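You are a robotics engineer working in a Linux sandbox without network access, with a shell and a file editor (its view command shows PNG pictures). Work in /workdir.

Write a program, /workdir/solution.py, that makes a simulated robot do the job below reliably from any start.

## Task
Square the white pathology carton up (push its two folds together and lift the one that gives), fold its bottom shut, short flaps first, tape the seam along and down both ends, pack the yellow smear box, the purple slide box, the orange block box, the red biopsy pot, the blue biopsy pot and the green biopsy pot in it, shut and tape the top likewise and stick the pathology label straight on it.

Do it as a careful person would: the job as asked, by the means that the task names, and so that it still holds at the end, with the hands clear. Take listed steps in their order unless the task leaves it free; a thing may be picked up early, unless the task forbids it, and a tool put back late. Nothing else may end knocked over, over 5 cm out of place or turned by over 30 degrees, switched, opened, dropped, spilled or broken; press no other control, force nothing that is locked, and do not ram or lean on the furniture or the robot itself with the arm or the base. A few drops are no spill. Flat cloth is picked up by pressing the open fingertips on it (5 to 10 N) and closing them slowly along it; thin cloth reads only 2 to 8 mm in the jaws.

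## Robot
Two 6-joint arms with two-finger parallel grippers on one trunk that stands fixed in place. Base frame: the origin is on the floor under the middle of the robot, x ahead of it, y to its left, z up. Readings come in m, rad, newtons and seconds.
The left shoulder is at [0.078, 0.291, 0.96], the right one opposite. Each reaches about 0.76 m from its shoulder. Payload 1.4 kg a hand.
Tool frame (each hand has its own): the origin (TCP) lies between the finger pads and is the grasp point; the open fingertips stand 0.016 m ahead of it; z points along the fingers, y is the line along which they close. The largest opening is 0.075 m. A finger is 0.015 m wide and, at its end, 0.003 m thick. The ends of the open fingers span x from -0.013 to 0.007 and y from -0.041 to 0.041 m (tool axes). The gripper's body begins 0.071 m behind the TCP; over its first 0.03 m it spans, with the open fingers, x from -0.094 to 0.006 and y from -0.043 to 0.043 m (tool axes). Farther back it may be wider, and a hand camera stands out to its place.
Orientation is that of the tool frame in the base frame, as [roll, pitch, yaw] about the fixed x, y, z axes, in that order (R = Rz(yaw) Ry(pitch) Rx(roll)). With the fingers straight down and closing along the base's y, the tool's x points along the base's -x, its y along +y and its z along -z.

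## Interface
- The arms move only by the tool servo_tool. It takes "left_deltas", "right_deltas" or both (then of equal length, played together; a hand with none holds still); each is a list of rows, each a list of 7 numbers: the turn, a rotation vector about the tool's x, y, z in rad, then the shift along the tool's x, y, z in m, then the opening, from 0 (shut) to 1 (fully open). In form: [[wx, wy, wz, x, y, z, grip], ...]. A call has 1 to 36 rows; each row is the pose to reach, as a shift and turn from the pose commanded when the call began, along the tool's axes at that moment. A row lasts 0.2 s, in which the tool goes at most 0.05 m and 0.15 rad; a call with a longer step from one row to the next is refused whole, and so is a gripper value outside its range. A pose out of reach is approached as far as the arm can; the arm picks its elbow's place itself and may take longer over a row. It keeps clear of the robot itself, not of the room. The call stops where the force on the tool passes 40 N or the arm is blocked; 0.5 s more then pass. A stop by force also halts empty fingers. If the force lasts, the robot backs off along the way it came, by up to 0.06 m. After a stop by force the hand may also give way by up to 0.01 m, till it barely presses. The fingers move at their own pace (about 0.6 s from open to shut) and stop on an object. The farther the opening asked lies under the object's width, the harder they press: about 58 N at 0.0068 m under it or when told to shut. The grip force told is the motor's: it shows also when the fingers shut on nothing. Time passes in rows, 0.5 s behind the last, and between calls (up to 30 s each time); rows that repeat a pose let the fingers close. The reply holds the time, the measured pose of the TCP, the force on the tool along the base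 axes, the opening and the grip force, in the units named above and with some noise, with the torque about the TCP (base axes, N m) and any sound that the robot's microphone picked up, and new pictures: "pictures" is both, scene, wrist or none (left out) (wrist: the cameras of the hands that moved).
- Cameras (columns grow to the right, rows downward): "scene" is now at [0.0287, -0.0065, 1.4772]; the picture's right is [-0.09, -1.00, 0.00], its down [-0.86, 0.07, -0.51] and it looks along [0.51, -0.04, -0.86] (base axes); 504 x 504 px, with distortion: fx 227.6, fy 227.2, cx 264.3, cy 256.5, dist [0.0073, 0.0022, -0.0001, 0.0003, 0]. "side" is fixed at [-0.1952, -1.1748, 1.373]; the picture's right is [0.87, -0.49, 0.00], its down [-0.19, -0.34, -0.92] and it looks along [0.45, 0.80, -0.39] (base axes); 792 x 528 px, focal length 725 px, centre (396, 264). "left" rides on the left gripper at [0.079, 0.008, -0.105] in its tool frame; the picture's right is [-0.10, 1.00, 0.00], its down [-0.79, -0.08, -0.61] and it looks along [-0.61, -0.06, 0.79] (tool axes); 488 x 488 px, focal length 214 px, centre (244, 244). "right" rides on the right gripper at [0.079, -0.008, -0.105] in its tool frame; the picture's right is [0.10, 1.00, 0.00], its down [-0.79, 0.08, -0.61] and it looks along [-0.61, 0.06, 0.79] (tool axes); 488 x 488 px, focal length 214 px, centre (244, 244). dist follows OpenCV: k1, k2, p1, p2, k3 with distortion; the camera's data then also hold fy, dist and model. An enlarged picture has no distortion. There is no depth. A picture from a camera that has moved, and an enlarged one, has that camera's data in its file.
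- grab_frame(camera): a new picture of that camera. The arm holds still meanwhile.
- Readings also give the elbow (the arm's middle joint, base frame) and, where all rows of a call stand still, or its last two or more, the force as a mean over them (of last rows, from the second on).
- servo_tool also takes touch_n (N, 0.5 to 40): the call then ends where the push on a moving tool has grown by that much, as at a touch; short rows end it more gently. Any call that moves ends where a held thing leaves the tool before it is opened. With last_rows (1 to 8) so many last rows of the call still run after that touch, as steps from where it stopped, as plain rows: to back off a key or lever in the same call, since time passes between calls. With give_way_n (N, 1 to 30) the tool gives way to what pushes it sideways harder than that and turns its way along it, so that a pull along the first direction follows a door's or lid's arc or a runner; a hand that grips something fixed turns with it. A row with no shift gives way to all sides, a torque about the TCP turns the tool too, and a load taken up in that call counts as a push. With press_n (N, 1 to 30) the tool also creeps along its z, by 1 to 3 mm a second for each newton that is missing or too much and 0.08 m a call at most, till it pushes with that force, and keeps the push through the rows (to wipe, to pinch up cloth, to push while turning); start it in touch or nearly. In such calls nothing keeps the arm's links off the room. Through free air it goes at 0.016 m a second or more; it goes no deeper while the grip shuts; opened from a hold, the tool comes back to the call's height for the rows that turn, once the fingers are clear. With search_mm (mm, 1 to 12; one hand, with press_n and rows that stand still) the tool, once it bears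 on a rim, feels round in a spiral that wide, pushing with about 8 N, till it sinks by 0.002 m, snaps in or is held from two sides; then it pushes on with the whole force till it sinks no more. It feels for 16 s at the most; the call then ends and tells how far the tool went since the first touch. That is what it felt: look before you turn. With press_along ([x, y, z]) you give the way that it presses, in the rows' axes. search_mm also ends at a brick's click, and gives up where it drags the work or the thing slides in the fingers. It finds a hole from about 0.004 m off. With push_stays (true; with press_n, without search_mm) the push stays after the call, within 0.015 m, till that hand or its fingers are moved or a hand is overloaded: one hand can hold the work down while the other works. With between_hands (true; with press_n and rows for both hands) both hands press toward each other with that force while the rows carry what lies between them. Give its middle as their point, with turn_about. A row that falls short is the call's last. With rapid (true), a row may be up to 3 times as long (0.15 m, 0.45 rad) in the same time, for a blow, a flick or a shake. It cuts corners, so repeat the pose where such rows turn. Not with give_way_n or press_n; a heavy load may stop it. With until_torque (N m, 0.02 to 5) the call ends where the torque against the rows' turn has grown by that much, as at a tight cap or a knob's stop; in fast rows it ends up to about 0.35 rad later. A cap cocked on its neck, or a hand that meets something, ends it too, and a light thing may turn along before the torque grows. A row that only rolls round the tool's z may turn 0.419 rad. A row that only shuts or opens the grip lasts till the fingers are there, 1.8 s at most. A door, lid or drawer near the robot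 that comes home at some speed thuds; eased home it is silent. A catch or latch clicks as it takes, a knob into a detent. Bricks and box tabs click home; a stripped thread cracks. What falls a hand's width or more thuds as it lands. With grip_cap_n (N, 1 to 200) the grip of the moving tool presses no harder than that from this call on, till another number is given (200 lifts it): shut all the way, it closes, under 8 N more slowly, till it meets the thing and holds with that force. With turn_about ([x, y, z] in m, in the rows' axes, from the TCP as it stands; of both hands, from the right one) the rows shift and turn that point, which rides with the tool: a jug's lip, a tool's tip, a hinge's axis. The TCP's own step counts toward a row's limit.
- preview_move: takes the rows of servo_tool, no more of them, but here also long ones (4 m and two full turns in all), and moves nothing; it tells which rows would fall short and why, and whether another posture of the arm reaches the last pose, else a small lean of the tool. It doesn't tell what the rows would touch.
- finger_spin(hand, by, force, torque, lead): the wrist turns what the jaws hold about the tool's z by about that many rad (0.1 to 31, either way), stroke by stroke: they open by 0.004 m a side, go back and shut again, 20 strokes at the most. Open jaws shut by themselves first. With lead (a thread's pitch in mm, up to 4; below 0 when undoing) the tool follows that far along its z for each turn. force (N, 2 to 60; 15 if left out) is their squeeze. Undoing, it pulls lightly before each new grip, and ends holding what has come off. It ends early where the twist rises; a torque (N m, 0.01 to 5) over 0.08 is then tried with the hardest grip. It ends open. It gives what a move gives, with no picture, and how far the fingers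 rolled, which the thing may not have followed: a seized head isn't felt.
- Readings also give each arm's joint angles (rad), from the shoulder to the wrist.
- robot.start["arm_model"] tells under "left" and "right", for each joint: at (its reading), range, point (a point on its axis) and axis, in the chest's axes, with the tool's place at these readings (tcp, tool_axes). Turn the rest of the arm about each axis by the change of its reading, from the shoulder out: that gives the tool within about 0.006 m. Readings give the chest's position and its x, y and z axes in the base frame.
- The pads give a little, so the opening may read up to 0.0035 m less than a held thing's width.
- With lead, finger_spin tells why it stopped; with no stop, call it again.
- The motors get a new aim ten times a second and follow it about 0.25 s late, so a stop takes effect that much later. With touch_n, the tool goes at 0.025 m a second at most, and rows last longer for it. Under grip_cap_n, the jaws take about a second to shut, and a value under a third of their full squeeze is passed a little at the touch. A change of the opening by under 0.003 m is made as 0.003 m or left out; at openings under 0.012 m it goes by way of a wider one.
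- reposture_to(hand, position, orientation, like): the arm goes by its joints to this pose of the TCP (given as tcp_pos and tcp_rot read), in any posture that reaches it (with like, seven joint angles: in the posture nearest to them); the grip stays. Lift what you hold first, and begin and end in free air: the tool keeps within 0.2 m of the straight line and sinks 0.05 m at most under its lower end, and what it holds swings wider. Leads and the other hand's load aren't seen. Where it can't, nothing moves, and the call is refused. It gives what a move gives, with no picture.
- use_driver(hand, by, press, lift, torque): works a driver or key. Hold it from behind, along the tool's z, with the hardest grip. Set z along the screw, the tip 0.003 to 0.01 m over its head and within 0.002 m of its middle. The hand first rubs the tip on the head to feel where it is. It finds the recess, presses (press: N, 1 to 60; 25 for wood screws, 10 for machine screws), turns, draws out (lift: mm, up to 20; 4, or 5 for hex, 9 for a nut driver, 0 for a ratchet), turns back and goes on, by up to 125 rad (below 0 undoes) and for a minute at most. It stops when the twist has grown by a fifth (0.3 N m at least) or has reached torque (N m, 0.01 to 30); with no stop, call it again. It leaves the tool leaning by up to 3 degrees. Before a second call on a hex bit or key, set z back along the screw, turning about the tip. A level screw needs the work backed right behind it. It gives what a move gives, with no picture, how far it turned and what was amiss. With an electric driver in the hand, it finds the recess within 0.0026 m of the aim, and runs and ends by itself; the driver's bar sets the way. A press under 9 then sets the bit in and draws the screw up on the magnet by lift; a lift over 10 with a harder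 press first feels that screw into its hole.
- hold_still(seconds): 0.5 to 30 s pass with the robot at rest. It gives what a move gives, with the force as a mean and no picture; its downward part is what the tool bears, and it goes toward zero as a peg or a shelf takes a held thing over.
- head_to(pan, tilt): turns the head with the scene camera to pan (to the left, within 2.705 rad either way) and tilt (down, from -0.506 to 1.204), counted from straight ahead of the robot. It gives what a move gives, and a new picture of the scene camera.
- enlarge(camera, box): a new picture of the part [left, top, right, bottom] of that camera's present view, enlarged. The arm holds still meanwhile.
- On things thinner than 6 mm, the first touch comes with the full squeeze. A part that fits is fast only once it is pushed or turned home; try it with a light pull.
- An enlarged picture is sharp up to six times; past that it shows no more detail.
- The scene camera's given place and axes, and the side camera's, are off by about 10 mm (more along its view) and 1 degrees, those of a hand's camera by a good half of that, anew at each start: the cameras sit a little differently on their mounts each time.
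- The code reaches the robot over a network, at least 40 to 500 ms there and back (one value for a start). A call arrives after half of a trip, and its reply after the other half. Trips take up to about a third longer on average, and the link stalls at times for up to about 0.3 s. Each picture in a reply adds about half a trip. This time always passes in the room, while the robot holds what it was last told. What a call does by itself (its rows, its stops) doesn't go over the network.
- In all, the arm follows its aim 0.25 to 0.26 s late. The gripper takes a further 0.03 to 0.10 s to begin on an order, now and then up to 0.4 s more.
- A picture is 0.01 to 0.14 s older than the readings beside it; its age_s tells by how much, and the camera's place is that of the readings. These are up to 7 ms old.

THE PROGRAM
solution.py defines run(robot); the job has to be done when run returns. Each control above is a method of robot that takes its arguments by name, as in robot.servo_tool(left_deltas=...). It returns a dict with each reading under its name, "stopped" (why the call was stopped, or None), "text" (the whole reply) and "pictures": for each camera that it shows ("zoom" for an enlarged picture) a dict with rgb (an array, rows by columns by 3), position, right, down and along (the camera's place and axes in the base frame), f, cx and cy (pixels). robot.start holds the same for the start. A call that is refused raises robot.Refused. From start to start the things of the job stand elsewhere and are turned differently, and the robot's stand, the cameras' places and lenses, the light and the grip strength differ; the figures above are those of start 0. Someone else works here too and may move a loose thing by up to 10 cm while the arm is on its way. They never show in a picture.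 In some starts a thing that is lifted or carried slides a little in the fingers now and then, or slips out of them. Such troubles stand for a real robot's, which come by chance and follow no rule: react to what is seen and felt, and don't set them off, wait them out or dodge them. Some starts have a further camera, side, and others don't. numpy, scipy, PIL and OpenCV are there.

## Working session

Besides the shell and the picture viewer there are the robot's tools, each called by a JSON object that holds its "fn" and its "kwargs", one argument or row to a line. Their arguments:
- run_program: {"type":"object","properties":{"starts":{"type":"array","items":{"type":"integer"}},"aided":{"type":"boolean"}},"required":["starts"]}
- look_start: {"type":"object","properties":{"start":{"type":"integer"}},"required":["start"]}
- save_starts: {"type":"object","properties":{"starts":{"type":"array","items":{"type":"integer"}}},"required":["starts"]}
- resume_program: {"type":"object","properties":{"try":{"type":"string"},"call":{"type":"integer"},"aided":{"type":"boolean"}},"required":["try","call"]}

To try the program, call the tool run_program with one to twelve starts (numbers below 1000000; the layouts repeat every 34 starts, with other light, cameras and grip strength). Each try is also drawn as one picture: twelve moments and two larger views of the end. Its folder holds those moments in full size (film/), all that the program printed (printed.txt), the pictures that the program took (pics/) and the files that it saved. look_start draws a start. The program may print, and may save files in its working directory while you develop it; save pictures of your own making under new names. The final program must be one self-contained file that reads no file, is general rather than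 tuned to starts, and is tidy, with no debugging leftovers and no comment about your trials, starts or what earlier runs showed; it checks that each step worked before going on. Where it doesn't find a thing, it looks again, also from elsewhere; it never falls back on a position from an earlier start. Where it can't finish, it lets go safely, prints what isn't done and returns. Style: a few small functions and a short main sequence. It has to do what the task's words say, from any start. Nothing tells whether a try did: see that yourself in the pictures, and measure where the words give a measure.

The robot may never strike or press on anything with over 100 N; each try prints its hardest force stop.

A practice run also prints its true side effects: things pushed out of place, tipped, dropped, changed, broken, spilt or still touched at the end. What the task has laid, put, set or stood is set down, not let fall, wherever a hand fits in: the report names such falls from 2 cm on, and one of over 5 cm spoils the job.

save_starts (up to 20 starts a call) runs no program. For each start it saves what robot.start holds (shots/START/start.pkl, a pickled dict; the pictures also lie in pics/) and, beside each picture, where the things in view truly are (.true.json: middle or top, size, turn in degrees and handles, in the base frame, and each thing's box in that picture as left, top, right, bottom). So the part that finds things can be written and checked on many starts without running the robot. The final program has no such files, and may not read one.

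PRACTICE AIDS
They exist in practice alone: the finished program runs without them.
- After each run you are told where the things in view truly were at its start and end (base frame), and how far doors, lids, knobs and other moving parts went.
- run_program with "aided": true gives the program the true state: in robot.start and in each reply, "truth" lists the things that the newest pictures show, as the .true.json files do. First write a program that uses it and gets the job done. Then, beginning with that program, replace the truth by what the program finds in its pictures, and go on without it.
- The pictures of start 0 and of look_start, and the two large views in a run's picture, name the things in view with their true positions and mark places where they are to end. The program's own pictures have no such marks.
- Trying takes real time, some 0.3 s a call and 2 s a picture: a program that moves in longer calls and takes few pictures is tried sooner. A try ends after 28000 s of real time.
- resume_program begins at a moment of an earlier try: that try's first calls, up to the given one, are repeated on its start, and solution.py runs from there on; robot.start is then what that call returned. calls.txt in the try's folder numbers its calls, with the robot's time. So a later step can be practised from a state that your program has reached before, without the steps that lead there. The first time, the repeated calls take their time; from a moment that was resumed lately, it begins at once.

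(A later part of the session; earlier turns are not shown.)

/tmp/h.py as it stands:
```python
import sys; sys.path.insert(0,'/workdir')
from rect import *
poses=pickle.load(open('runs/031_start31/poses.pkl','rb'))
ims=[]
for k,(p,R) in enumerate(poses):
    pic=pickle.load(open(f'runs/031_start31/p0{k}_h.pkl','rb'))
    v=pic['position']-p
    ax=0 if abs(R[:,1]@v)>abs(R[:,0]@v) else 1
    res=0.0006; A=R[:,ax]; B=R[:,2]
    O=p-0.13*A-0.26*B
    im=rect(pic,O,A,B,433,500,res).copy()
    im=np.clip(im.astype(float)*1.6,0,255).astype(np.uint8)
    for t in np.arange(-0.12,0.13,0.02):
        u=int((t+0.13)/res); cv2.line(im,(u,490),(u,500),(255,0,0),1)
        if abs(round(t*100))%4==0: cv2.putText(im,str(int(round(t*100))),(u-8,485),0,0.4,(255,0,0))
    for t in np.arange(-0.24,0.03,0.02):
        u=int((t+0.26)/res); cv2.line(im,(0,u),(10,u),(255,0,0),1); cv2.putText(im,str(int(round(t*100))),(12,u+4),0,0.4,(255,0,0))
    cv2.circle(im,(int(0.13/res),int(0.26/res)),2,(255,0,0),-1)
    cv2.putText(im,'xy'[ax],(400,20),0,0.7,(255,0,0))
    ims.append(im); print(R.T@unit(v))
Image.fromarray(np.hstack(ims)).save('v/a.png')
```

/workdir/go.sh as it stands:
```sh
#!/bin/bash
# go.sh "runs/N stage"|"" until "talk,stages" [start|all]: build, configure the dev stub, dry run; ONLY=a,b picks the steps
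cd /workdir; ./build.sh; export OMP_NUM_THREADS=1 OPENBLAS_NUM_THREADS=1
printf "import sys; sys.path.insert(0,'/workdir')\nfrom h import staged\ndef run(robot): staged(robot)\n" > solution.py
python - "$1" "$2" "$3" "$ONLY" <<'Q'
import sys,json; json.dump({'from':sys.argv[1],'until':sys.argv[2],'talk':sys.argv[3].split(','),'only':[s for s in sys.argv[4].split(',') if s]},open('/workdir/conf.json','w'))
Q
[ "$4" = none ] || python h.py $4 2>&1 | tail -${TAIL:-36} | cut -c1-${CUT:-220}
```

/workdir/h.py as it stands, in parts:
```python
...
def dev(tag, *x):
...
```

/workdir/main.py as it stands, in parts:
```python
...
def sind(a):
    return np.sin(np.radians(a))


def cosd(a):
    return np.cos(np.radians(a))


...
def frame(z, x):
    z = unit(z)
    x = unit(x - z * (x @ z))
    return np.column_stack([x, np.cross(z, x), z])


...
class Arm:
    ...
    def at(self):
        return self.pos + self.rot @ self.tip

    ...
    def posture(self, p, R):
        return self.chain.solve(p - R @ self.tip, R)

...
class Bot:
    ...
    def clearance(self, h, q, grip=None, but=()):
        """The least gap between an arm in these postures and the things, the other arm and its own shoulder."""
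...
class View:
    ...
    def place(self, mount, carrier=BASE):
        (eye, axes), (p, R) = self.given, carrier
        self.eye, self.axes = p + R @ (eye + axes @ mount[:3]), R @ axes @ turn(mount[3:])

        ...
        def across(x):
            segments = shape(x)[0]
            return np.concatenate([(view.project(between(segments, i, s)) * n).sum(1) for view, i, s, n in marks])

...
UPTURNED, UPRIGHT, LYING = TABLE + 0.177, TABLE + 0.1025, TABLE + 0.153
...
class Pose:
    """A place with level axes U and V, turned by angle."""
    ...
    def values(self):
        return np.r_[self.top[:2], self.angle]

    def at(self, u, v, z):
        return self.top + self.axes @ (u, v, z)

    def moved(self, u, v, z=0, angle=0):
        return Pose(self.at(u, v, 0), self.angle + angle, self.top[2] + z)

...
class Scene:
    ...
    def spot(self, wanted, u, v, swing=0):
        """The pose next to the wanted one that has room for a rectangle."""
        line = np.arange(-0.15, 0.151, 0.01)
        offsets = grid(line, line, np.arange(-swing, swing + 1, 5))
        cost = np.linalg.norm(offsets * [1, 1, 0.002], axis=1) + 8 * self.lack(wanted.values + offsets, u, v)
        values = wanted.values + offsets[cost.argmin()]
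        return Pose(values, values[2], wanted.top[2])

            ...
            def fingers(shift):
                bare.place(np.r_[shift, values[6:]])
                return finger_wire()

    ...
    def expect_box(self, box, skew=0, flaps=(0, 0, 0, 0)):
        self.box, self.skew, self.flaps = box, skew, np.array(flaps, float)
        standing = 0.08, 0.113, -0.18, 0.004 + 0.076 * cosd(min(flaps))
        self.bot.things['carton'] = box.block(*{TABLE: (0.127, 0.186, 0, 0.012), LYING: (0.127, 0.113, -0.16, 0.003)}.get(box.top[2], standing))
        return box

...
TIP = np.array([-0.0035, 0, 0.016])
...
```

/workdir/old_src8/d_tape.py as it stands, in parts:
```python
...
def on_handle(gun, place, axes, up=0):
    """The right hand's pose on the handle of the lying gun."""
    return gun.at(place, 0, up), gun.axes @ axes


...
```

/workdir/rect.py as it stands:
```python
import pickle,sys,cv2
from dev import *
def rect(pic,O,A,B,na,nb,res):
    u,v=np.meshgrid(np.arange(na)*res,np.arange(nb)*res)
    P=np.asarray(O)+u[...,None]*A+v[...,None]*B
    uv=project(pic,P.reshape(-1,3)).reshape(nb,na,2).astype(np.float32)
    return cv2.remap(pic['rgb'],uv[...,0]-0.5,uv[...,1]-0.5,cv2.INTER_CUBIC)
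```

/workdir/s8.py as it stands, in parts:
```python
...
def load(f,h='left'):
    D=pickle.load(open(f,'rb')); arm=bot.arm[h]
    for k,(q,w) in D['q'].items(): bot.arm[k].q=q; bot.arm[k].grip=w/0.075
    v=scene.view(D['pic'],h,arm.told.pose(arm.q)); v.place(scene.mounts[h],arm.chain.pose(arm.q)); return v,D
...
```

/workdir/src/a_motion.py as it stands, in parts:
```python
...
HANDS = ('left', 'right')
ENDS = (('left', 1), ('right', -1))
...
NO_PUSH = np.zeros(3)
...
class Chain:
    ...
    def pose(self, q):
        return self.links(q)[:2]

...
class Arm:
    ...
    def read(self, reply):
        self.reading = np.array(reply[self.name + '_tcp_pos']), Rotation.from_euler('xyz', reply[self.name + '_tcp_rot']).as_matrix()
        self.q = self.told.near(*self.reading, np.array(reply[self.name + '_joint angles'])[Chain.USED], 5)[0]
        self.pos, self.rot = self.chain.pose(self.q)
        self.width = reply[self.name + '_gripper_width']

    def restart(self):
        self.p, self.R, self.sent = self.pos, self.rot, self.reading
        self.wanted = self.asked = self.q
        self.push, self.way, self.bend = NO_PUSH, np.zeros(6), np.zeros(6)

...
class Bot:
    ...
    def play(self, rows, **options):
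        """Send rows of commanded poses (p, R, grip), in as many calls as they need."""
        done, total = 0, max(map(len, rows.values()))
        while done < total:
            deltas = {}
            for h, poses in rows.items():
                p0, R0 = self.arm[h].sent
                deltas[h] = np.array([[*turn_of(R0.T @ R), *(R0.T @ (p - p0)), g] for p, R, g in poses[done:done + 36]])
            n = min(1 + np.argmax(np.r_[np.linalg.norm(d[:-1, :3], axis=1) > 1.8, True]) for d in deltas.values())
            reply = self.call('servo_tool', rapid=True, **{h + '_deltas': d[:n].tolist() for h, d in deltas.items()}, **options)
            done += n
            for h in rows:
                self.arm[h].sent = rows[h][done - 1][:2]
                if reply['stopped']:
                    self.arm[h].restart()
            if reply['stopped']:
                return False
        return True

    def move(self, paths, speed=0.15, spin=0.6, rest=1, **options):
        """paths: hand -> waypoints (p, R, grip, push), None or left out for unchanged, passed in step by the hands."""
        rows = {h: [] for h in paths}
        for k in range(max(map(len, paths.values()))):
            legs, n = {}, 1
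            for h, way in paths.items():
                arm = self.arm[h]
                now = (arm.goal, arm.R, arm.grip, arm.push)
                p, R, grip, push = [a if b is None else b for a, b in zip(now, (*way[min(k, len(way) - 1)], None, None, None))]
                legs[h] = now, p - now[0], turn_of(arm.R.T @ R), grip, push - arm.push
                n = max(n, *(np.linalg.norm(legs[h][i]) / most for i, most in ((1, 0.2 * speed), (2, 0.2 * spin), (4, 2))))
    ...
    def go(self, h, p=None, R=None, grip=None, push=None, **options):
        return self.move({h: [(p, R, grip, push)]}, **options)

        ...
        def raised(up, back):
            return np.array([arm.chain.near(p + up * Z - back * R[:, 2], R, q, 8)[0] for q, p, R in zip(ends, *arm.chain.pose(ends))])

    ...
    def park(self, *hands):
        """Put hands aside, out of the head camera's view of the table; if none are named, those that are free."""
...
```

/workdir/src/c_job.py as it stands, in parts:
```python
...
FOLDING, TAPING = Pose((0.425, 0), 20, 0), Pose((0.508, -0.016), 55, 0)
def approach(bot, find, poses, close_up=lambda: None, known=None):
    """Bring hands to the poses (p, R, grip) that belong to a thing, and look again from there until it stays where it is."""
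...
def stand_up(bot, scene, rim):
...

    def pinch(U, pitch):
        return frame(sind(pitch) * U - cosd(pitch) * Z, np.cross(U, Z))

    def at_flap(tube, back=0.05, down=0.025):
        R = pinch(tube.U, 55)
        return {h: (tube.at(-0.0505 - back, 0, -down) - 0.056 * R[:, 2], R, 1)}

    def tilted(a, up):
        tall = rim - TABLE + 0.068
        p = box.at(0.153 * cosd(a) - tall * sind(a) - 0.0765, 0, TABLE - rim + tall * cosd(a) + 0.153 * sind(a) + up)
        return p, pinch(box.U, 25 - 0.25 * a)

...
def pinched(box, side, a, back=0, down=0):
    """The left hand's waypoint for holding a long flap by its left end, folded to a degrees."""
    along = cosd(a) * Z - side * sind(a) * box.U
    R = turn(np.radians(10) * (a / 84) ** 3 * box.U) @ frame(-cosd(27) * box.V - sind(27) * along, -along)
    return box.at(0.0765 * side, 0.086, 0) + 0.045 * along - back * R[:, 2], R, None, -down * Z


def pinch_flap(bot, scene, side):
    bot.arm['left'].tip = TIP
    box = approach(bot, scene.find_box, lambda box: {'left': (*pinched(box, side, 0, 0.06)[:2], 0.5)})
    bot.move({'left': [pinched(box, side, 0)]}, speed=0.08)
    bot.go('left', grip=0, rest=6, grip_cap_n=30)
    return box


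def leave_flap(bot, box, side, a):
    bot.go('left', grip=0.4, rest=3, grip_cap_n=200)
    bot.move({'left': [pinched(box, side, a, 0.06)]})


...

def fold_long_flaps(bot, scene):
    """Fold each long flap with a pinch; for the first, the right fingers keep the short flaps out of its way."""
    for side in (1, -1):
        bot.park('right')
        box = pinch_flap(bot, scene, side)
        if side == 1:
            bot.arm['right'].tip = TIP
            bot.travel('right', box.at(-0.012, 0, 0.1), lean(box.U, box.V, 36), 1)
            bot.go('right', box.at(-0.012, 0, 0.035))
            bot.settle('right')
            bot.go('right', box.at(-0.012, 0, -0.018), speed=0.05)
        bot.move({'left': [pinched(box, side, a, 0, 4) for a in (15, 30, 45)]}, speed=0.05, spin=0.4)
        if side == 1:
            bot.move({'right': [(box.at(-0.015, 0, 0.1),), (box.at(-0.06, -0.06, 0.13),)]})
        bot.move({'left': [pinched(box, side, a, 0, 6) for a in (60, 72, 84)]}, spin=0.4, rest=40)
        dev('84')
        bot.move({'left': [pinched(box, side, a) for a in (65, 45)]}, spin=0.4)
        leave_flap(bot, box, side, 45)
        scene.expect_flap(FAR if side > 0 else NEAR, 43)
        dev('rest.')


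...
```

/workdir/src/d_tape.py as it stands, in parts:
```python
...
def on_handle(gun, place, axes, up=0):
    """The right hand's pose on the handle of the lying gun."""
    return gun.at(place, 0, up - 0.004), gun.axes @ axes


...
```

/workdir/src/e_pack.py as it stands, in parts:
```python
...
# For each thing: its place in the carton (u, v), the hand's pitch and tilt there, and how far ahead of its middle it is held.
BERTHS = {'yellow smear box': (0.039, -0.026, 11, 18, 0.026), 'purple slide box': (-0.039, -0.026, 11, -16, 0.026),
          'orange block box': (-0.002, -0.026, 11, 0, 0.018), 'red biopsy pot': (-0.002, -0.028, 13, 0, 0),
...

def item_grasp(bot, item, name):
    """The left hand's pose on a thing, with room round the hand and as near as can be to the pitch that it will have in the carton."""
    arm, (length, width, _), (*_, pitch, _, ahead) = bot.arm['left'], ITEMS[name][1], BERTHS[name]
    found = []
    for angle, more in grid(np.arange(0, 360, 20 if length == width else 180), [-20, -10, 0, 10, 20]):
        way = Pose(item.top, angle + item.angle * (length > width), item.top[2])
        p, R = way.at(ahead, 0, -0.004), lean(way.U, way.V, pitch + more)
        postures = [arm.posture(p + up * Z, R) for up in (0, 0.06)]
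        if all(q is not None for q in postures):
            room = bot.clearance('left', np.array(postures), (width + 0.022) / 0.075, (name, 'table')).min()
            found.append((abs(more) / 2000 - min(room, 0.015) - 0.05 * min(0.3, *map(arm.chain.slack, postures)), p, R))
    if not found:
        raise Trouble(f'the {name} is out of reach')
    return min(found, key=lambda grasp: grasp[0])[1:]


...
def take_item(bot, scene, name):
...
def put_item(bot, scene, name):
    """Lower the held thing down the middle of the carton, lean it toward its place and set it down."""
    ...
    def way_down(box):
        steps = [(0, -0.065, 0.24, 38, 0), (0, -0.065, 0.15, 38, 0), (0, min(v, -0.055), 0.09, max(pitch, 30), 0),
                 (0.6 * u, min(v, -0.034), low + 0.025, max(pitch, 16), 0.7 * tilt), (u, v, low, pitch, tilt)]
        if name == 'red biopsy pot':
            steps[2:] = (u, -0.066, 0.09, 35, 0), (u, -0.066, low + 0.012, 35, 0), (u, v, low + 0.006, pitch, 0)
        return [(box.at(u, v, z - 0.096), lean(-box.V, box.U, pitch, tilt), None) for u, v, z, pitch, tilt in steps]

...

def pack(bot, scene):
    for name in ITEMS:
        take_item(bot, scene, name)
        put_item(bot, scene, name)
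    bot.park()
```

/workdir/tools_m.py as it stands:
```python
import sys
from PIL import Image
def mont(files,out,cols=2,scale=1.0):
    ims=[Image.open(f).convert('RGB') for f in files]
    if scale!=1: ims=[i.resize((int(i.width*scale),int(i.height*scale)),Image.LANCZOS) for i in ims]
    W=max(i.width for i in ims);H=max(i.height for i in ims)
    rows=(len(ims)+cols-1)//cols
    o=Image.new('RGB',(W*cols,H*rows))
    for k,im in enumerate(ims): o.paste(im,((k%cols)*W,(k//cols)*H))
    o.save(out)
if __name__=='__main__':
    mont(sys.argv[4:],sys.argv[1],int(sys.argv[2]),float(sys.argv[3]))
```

```bash
cd /workdir && R=runs/094_start31; head -c 700 $R/printed.txt; python tools_m.py v/a.png 4 0.8 $R/p004_low.png $R/p010_low.png $R/p016_low.png $R/p022_low.png $R/p028_low.png $R/p029_packed.png $R/p034_low.png $R/p035_packed.png
```

```text
   fit 0 close 1.00/95 [341 218 24 -7] 
   1 gripped r[2 0 -7]   fit 3 close 0.87/451 [428 19 20 0] 
   4 low l[0 0 0]   5 packed l[-1 -3 -19]   yellow[44 -5 11]t0
   fit 6 close 1.00/90 [275 375 24 -8] 
   7 gripped r[0 2 -7]   fit 9 close 0.91/451 [425 16 21 -2] 
   10 low l[-1 1 4]   11 packed l[-2 -3 -12]   yellow[45 -8 11]t0 purple[-42 3 14]t3
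   fit 12 close 1.00/79 [309 298 18 -11] 
   13 gripped r[0 4 -7]   fit 15 close 0.94/461 [428 14 19 -2] 
   16 low l[5 -8 15]   17 packed l[-4 -2 -18]   yellow[39 2 12]t0 purple[-58 7 14]t3 orange[-8 -11 16]t4
   fit 18 close 0.90/50 [364 411 -12 -6] 
   19 gripped r[-1 5 -6]   fit 21 close 0.93/465 [421 12 18 -1] 
   22 low l[8 -13 9]   23 packe
```

View /workdir/v/a.png

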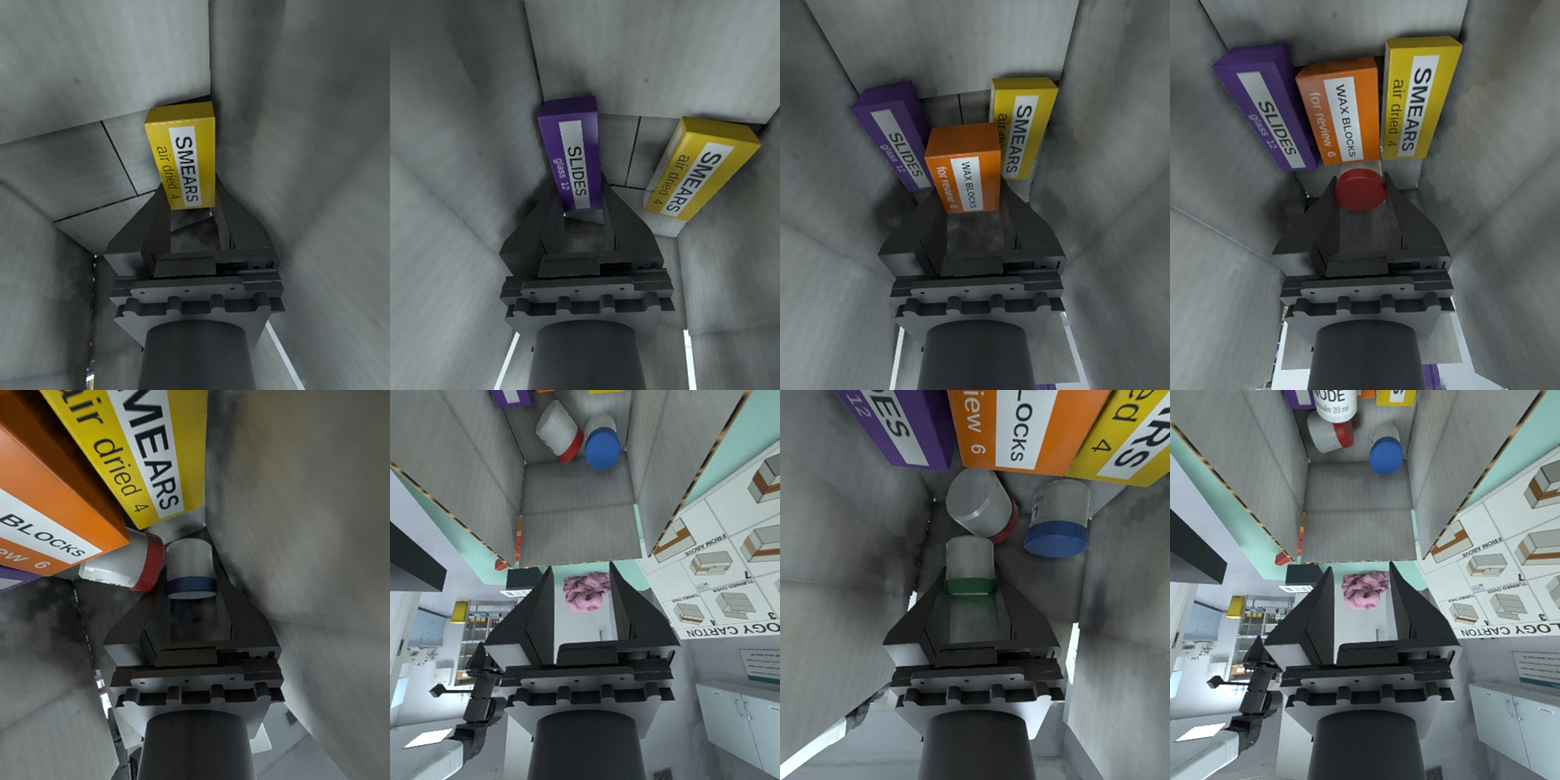

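```bash
cd /workdir && cat > s7.py <<'E'
import pickle, sys
from h import *
bot, scene = pickle.load(open('runs/092_start31/ck_stand2.pkl','rb'))
def pin(box,end,side,e,back=0):
    R=frame(-end*cosd(e)*box.V-sind(e)*Z,-Z); return box.at(0.0765*side,0.086*end,0.045)-back*R[:,2],R
for h,end,angs in (('left',1,range(0,141,15)),('right',-1,range(-120,41,15))):
  arm=bot.arm[h]; arm.tip=TIP; print(h,list(angs))
  for c in ((0.425,0),(0.47,0)):
    for side in (1,-1):
      for e in (27,45):
        out=[]
        for a in angs:
            qs=[arm.posture(*pin(Pose(c,a,UPRIGHT),end,side,e,b)) for b in (0,0.06)]
            out.append('   --    ' if any(q is None for q in qs) else f'{min(map(arm.chain.slack,qs)):.2f}/{bot.clearance(h,np.array(qs),0.5,["carton"]).min()*1000:3.0f} ')
        print(c,f'{side:2d}',e,*out)
E
python s7.py
```

```text
left [0, 15, 30, 45, 60, 75, 90, 105, 120, 135]
(0.425, 0)  1 27 0.43/ 70  0.50/ 57  0.69/ 66  0.41/ 76  0.27/ 39  0.32/ 16  0.55/  5  0.44/ -5     --        --    
(0.425, 0)  1 45 0.38/113  0.79/105  0.97/110  0.81/120  0.69/ 89  0.69/ 57  0.81/ 42  0.59/ 38  0.18/ 39     --    
(0.425, 0) -1 27 0.44/ 75  0.49/ 78  0.28/ 41  0.29/ 16  0.47/ -1  0.64/ -5  0.48/  4  0.29/ 16     --        --    
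(0.425, 0) -1 45 0.69/119  0.76/117  0.68/ 74  0.70/ 49  0.86/ 39  0.93/ 38  0.70/ 42  0.25/ 49     --        --    
(0.47, 0)  1 27 0.31/100  0.50/ 62  0.69/ 57  0.57/ 74  0.39/ 78  0.39/ 37  0.60/ 19  0.45/ 17  0.08/ 20     --    
(0.47, 0)  1 45 0.16/135  0.70/108  0.96/105  0.97/116  0.81/122  0.79/ 92  0.90/ 69  0.70/ 60  0.26/ 64     --    
(0.47, 0) -1 27 0.44/ 59  0.59/ 77  0.41/ 80  0.37/ 38  0.52/ 20  0.74/ 17  0.53/ 19  0.44/ 37     --        --    
(0.47, 0) -1 45 0.63/106  0.91/125  0.81/113  0.80/ 81  0.93/ 64  1.00/ 60  0.77/ 69  0.29/ 68     --        --    
right [-120, -105, -90, -75, -60, -45, -30, -15, 0, 15, 30]
(0.425, 0)  1 27    --     0.40/ -5  0.50/  5  0.31/ 16  0.26/ 39  0.41/ 45  0.70/ 44  0.55/ 44  0.47/ 49     --        --    
(0.425, 0)  1 45 0.16/ 39  0.57/ 38  0.80/ 42  0.69/ 57  0.68/ 84  0.81/ 89  1.02/ 92  0.78/ 92  0.37/ 94     --        --    
(0.425, 0) -1 27    --     0.27/ 16  0.44/  4  0.59/ -5  0.47/ -1  0.28/ 16  0.28/ 41  0.48/ 54  0.48/ 44     --        --    
(0.425, 0) -1 45    --     0.24/ 49  0.68/ 42  0.89/ 38  0.86/ 39  0.70/ 49  0.68/ 74  0.76/ 98  0.67/ 92  0.27/ 90     --    
(0.47, 0)  1 27 0.07/ 20  0.41/ 17  0.60/ 19  0.39/ 37  0.38/ 55  0.56/ 44  0.73/ 44  0.55/ 46  0.30/ 71     --        --    
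(0.47, 0)  1 45 0.25/ 64  0.69/ 60  0.90/ 69  0.79/ 89  0.81/ 93  0.97/ 92  1.00/ 92  0.68/ 93  0.15/109     --        --    
(0.47, 0) -1 27    --     0.40/ 37  0.49/ 19  0.69/ 17  0.52/ 20  0.37/ 38  0.41/ 71  0.64/ 44  0.48/ 44     --        --    
(0.47, 0) -1 45    --     0.27/ 68  0.75/ 69  0.95/ 60  0.93/ 64  0.80/ 81  0.80/109  0.93/ 92  0.62/ 92  0.17/ 89     --    
```

```bash
cd /workdir && R=runs/094_start31; sed -n 745,780p $R/calls.txt | tr '\n' ';'; ls $R/film $R/p06*; python tools_m.py v/a.png 3 1.0 $R/film/11* $R/p060_fit*.png $R/p062*.png
```

```text
745 1348.4 s servo_tool;746 1348.6 s grab_frame;747 1350.9 s servo_tool;748 1352.2 s servo_tool;749 1353.3 s servo_tool;750 1354.5 s servo_tool;751 1356.5 s servo_tool;752 1357.6 s servo_tool;753 1358.8 s servo_tool;754 1359.9 s servo_tool;755 1361.5 s servo_tool;756 1366.8 s servo_tool;757 1370.8 s servo_tool;758 1372.4 s head_to;759 1372.7 s enlarge;760 1374.4 s head_to;761 1374.9 s enlarge;762 1377.2 s servo_tool;763 1378.5 s servo_tool;764 1379.8 s servo_tool;765 1381.0 s servo_tool;766 1382.8 s servo_tool;767 1384.4 s servo_tool;768 1385.6 s servo_tool;769 1387.0 s servo_tool;770 1388.2 s servo_tool;771 1389.4 s servo_tool;772 1392.2 s servo_tool;773 1393.6 s servo_tool;774 1395.0 s servo_tool;775 1396.3 s servo_tool;776 1397.7 s servo_tool;777 1399.0 s servo_tool;778 1400.4 s servo_tool;779 1405.2 s servo_tool;runs/094_start31/p060_fit_close.pkl
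runs/094_start31/p060_fit_close.png
runs/094_start31/p061_fit_held.pkl
runs/094_start31/p061_fit_held.png
runs/094_start31/p062_roller.pkl
runs/094_start31/p062_roller.png

runs/094_start31/film:
00_790s.png
01_863s.png
02_910s.png
03_1012s.png
04_1094s.png
05_1140s.png
06_1173s.png
07_1226s.png
08_1280s.png
09_1326s.png
10_1344s.png
11_1405s.png
```

View /workdir/v/a.png

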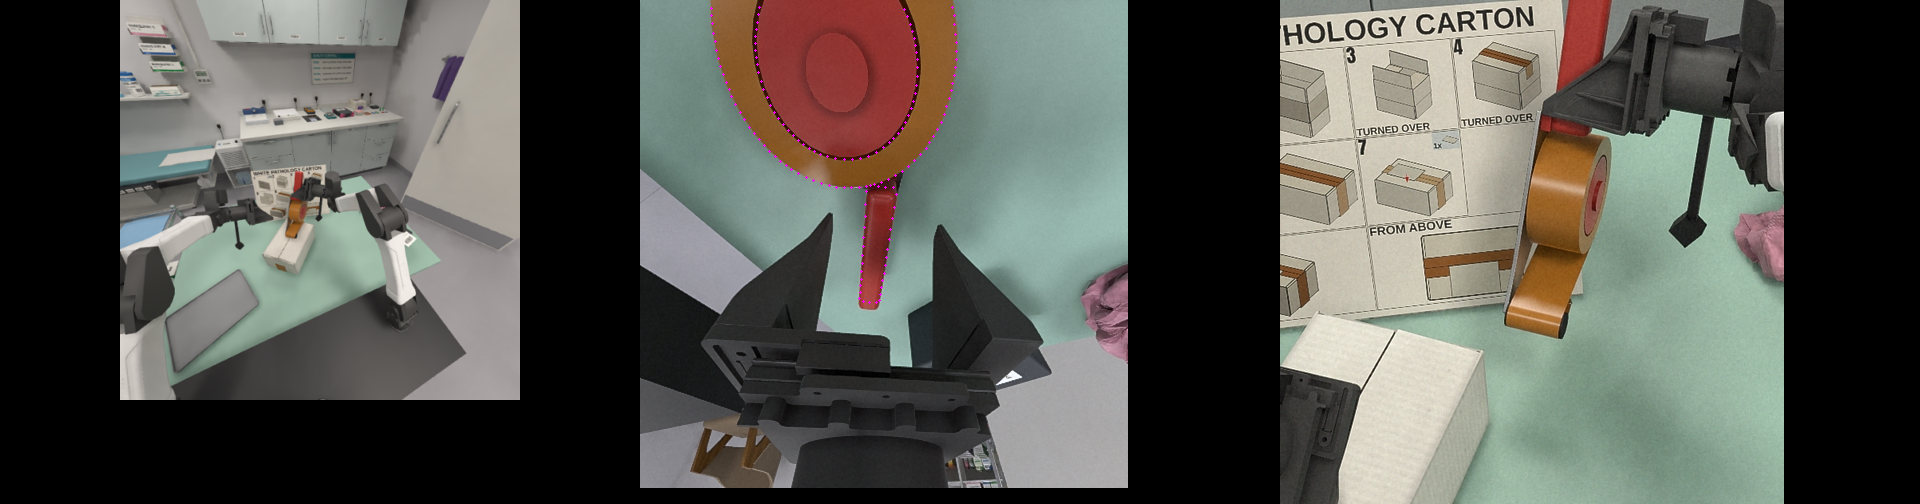

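```bash
cd /workdir && python - <<'E'
p='/workdir/src/a_motion.py'; s=open(p).read()
s=s.replace("""                self.arm[h].sent = rows[h][done - 1][:2]
                if reply['stopped']:
                    self.arm[h].restart()
            if reply['stopped']:
                return False
        return True
""","""                self.arm[h].sent = rows[h][done - 1][:2]
            if reply['stopped']:
                return self.after_stop(rows)
        return True

    def after_stop(self, moved):
        \"\"\"A stop makes both hands' commands their measured poses; a hand that was only holding takes up its push again.\"\"\"
        for h, arm in self.arm.items():
            arm.sent = arm.reading
            if h in moved or not arm.push.any():
                arm.restart()
        for h, arm in self.arm.items():
            if arm.push.any():
                push, arm.push = arm.push, NO_PUSH
                self.go(h, push=push)
        return False
""")
open(p,'w').write(s)
p='/workdir/src/d_tape.py'; s=open(p).read()
s=s.replace("gun.at(place, 0, up - 0.004)","gun.at(place, 0, up)")
open(p,'w').write(s)
p='/workdir/src/c_job.py'; s=open(p).read()
a=s.index("def pinch_flap"); b=s.index("def fold_long_flaps")
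s=s[:a]+'''def pinch(bot, scene, h, pose):
    """Close a hand's fingertips on a flap; pose gives the waypoint for a carton and a distance back along the fingers."""
    bot.arm[h].tip = TIP
    box = approach(bot, scene.find_box, lambda box: {h: (*pose(box, 0.06)[:2], 0.5)})
    bot.move({h: [pose(box, 0)]}, speed=0.08)
    bot.go(h, grip=0, rest=6, grip_cap_n=30)
    return box


def let_go(bot, h):
    arm = bot.arm[h]
    bot.go(h, grip=0.4, rest=3, grip_cap_n=200)
    bot.go(h, arm.goal - 0.06 * arm.R[:, 2])


def shift_box(bot, scene, place, h='left'):
    """Pinch a long flap and slide the carton to a new place."""
    end = dict(ENDS)[h]

    def held(box, back=0):
        R = frame(-end * cosd(48) * box.V - sind(48) * Z, -Z)
        return box.at(0.0765 * end, 0.045 * end, 0.048) - back * R[:, 2], R

    bot.park(HANDS[h == 'left'])
    box = pinch(bot, scene, h, held)
    goal = scene.spot(place.raised(box.top[2]), 0.0765, 0.1115)
    bot.move({h: [held(Pose(values, values[2], box.top[2])) for values in np.linspace(box.values, goal.values, 7)[1:]]}, speed=0.06, spin=0.35)
    scene.expect_box(goal, 0, scene.flaps)
    let_go(bot, h)


'''+s[b:]
s=s.replace("box = pinch_flap(bot, scene, side)","box = pinch(bot, scene, 'left', lambda box, back: pinched(box, side, 0, back))")
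s=s.replace("leave_flap(bot, box, side, 45)","let_go(bot, 'left')")
s=s.replace("    def pinch(U, pitch):","    def across(U, pitch):").replace("R = pinch(tube.U, 55)","R = across(tube.U, 55)").replace("return p, pinch(box.U, 25 - 0.25 * a)","return p, across(box.U, 25 - 0.25 * a)")
open(p,'w').write(s)
p='/workdir/src/e_pack.py'; s=open(p).read()
a=s.index("BERTHS = "); b=s.index("\n\n\ndef item_grasp")
s=s[:a]+'''BERTHS = {'yellow smear box': (0.034, -0.025, 11, 13, 0.029), 'purple slide box': (-0.034, -0.025, 11, -13, 0.029),
          'orange block box': (0.032, -0.074, 38, 13, 0), 'red biopsy pot': (-0.033, -0.072, 37, -12, 0),
          'blue biopsy pot': (0.033, -0.071, 36, 12, 0), 'green biopsy pot': (-0.033, -0.071, 36, -12, 0)}'''+s[b:]
a=s.index("        if name == 'red biopsy pot':"); b=s.index("        return [(box.at(u, v, z - 0.096)")
s=s[:a]+s[b:]
s=s[:s.index("def pack(bot")]+'''def pack(bot, scene):
    """The hand reaches the middle and one end of the carton's floor, so the carton is turned half round for the last two things."""
    for name in ITEMS:
        if name == 'blue biopsy pot':
            shift_box(bot, scene, FOLDING.moved(0.02, 0, 0, 85))
            scene.expect_box(scene.box.moved(0, 0, 0, -180))
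            shift_box(bot, scene, FOLDING.moved(0, 0, 0, -8), 'right')
            bot.park('right')
            dev('turned')
        take_item(bot, scene, name)
        put_item(bot, scene, name)
    bot.park()
'''
open(p,'w').write(s)
E
./go.sh "runs/092_start31 stand2" gunback "pack,tape2" 31
```

```text
== pack lgap=0.014@take_ite:1464 lslack=0.514@take_ite:1466 detour=1.7@put_item:1485 rgap=0.078@pinch:1175 rslack=0.485@let_go:1183 11.2s
== shorts2 lgap=0.036@fold_sho:1156 lslack=0.632@plough:1135 rgap=-0.007@plough:1135 rslack=0.551@plough:1139 detour=1.1@plough:1132 0.6s
== shift2 lgap=0.164@let_go:1183 lslack=0.847@pinch:1175 0.1s
== longs2 lgap=0.021@fold_lon:1213 lslack=0.237@fold_lon:1216 rgap=0.055@fold_lon:1212 rslack=0.63@fold_lon:1215 0.2s
== tape2 detour=1.0@hold_shu:1234 lgap=0.05@tape:1408 lslack=0.547@tape:1420 rgap=0.028@roll_alo:1360 rslack=0.211@roll_alo:1360 0.5s
== gunback rgap=0.048@lay_gun:1320 rslack=0.777@lay_gun:1322 0.2s
```

```bash
cd /workdir; ls; cat solution.py; cat conf* 2>/dev/null; wc -l src/*.py h.py
```

```text
__pycache__
body.py
build.sh
cnt
collect.py
conf.json
dev.py
dry.sh
e1.py
e2.py
e3.py
e4.py
e5.py
e6.py
fake
go.sh
h.py
kin.py
lay.py
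main.py
mkfake.py
mot.py
off.py
old_src7
old_src8
pics
rect.py
resume.txt
runs
s1.py
s2.py
s3.py
s4.py
s5.py
s6.py
s7.py
s8.py
s9.py
sheet.sh
sheetn.sh
shots
solution.py
src
start0
t1.py
t10.py
t11.py
t12.py
t13.py
t14.py
t15.py
t16.py
t17.py
t18.py
t2.py
t3.py
t4.py
t5.py
t6.py
t7.py
t8.py
t9.py
tools_m.py
use.sh
v
vt.py
import sys; sys.path.insert(0,'/workdir')
from h import staged
def run(robot): staged(robot)
{"from": "runs/092_start31 stand2", "until": "gunback", "talk": ["pack", "tape2"], "only": []}  401 src/a_motion.py
  150 src/b_eyes.py
  441 src/b_scene.py
  287 src/c_job.py
  143 src/d_tape.py
   89 src/e_pack.py
   19 src/z_main.py
  161 h.py
 1691 total
```

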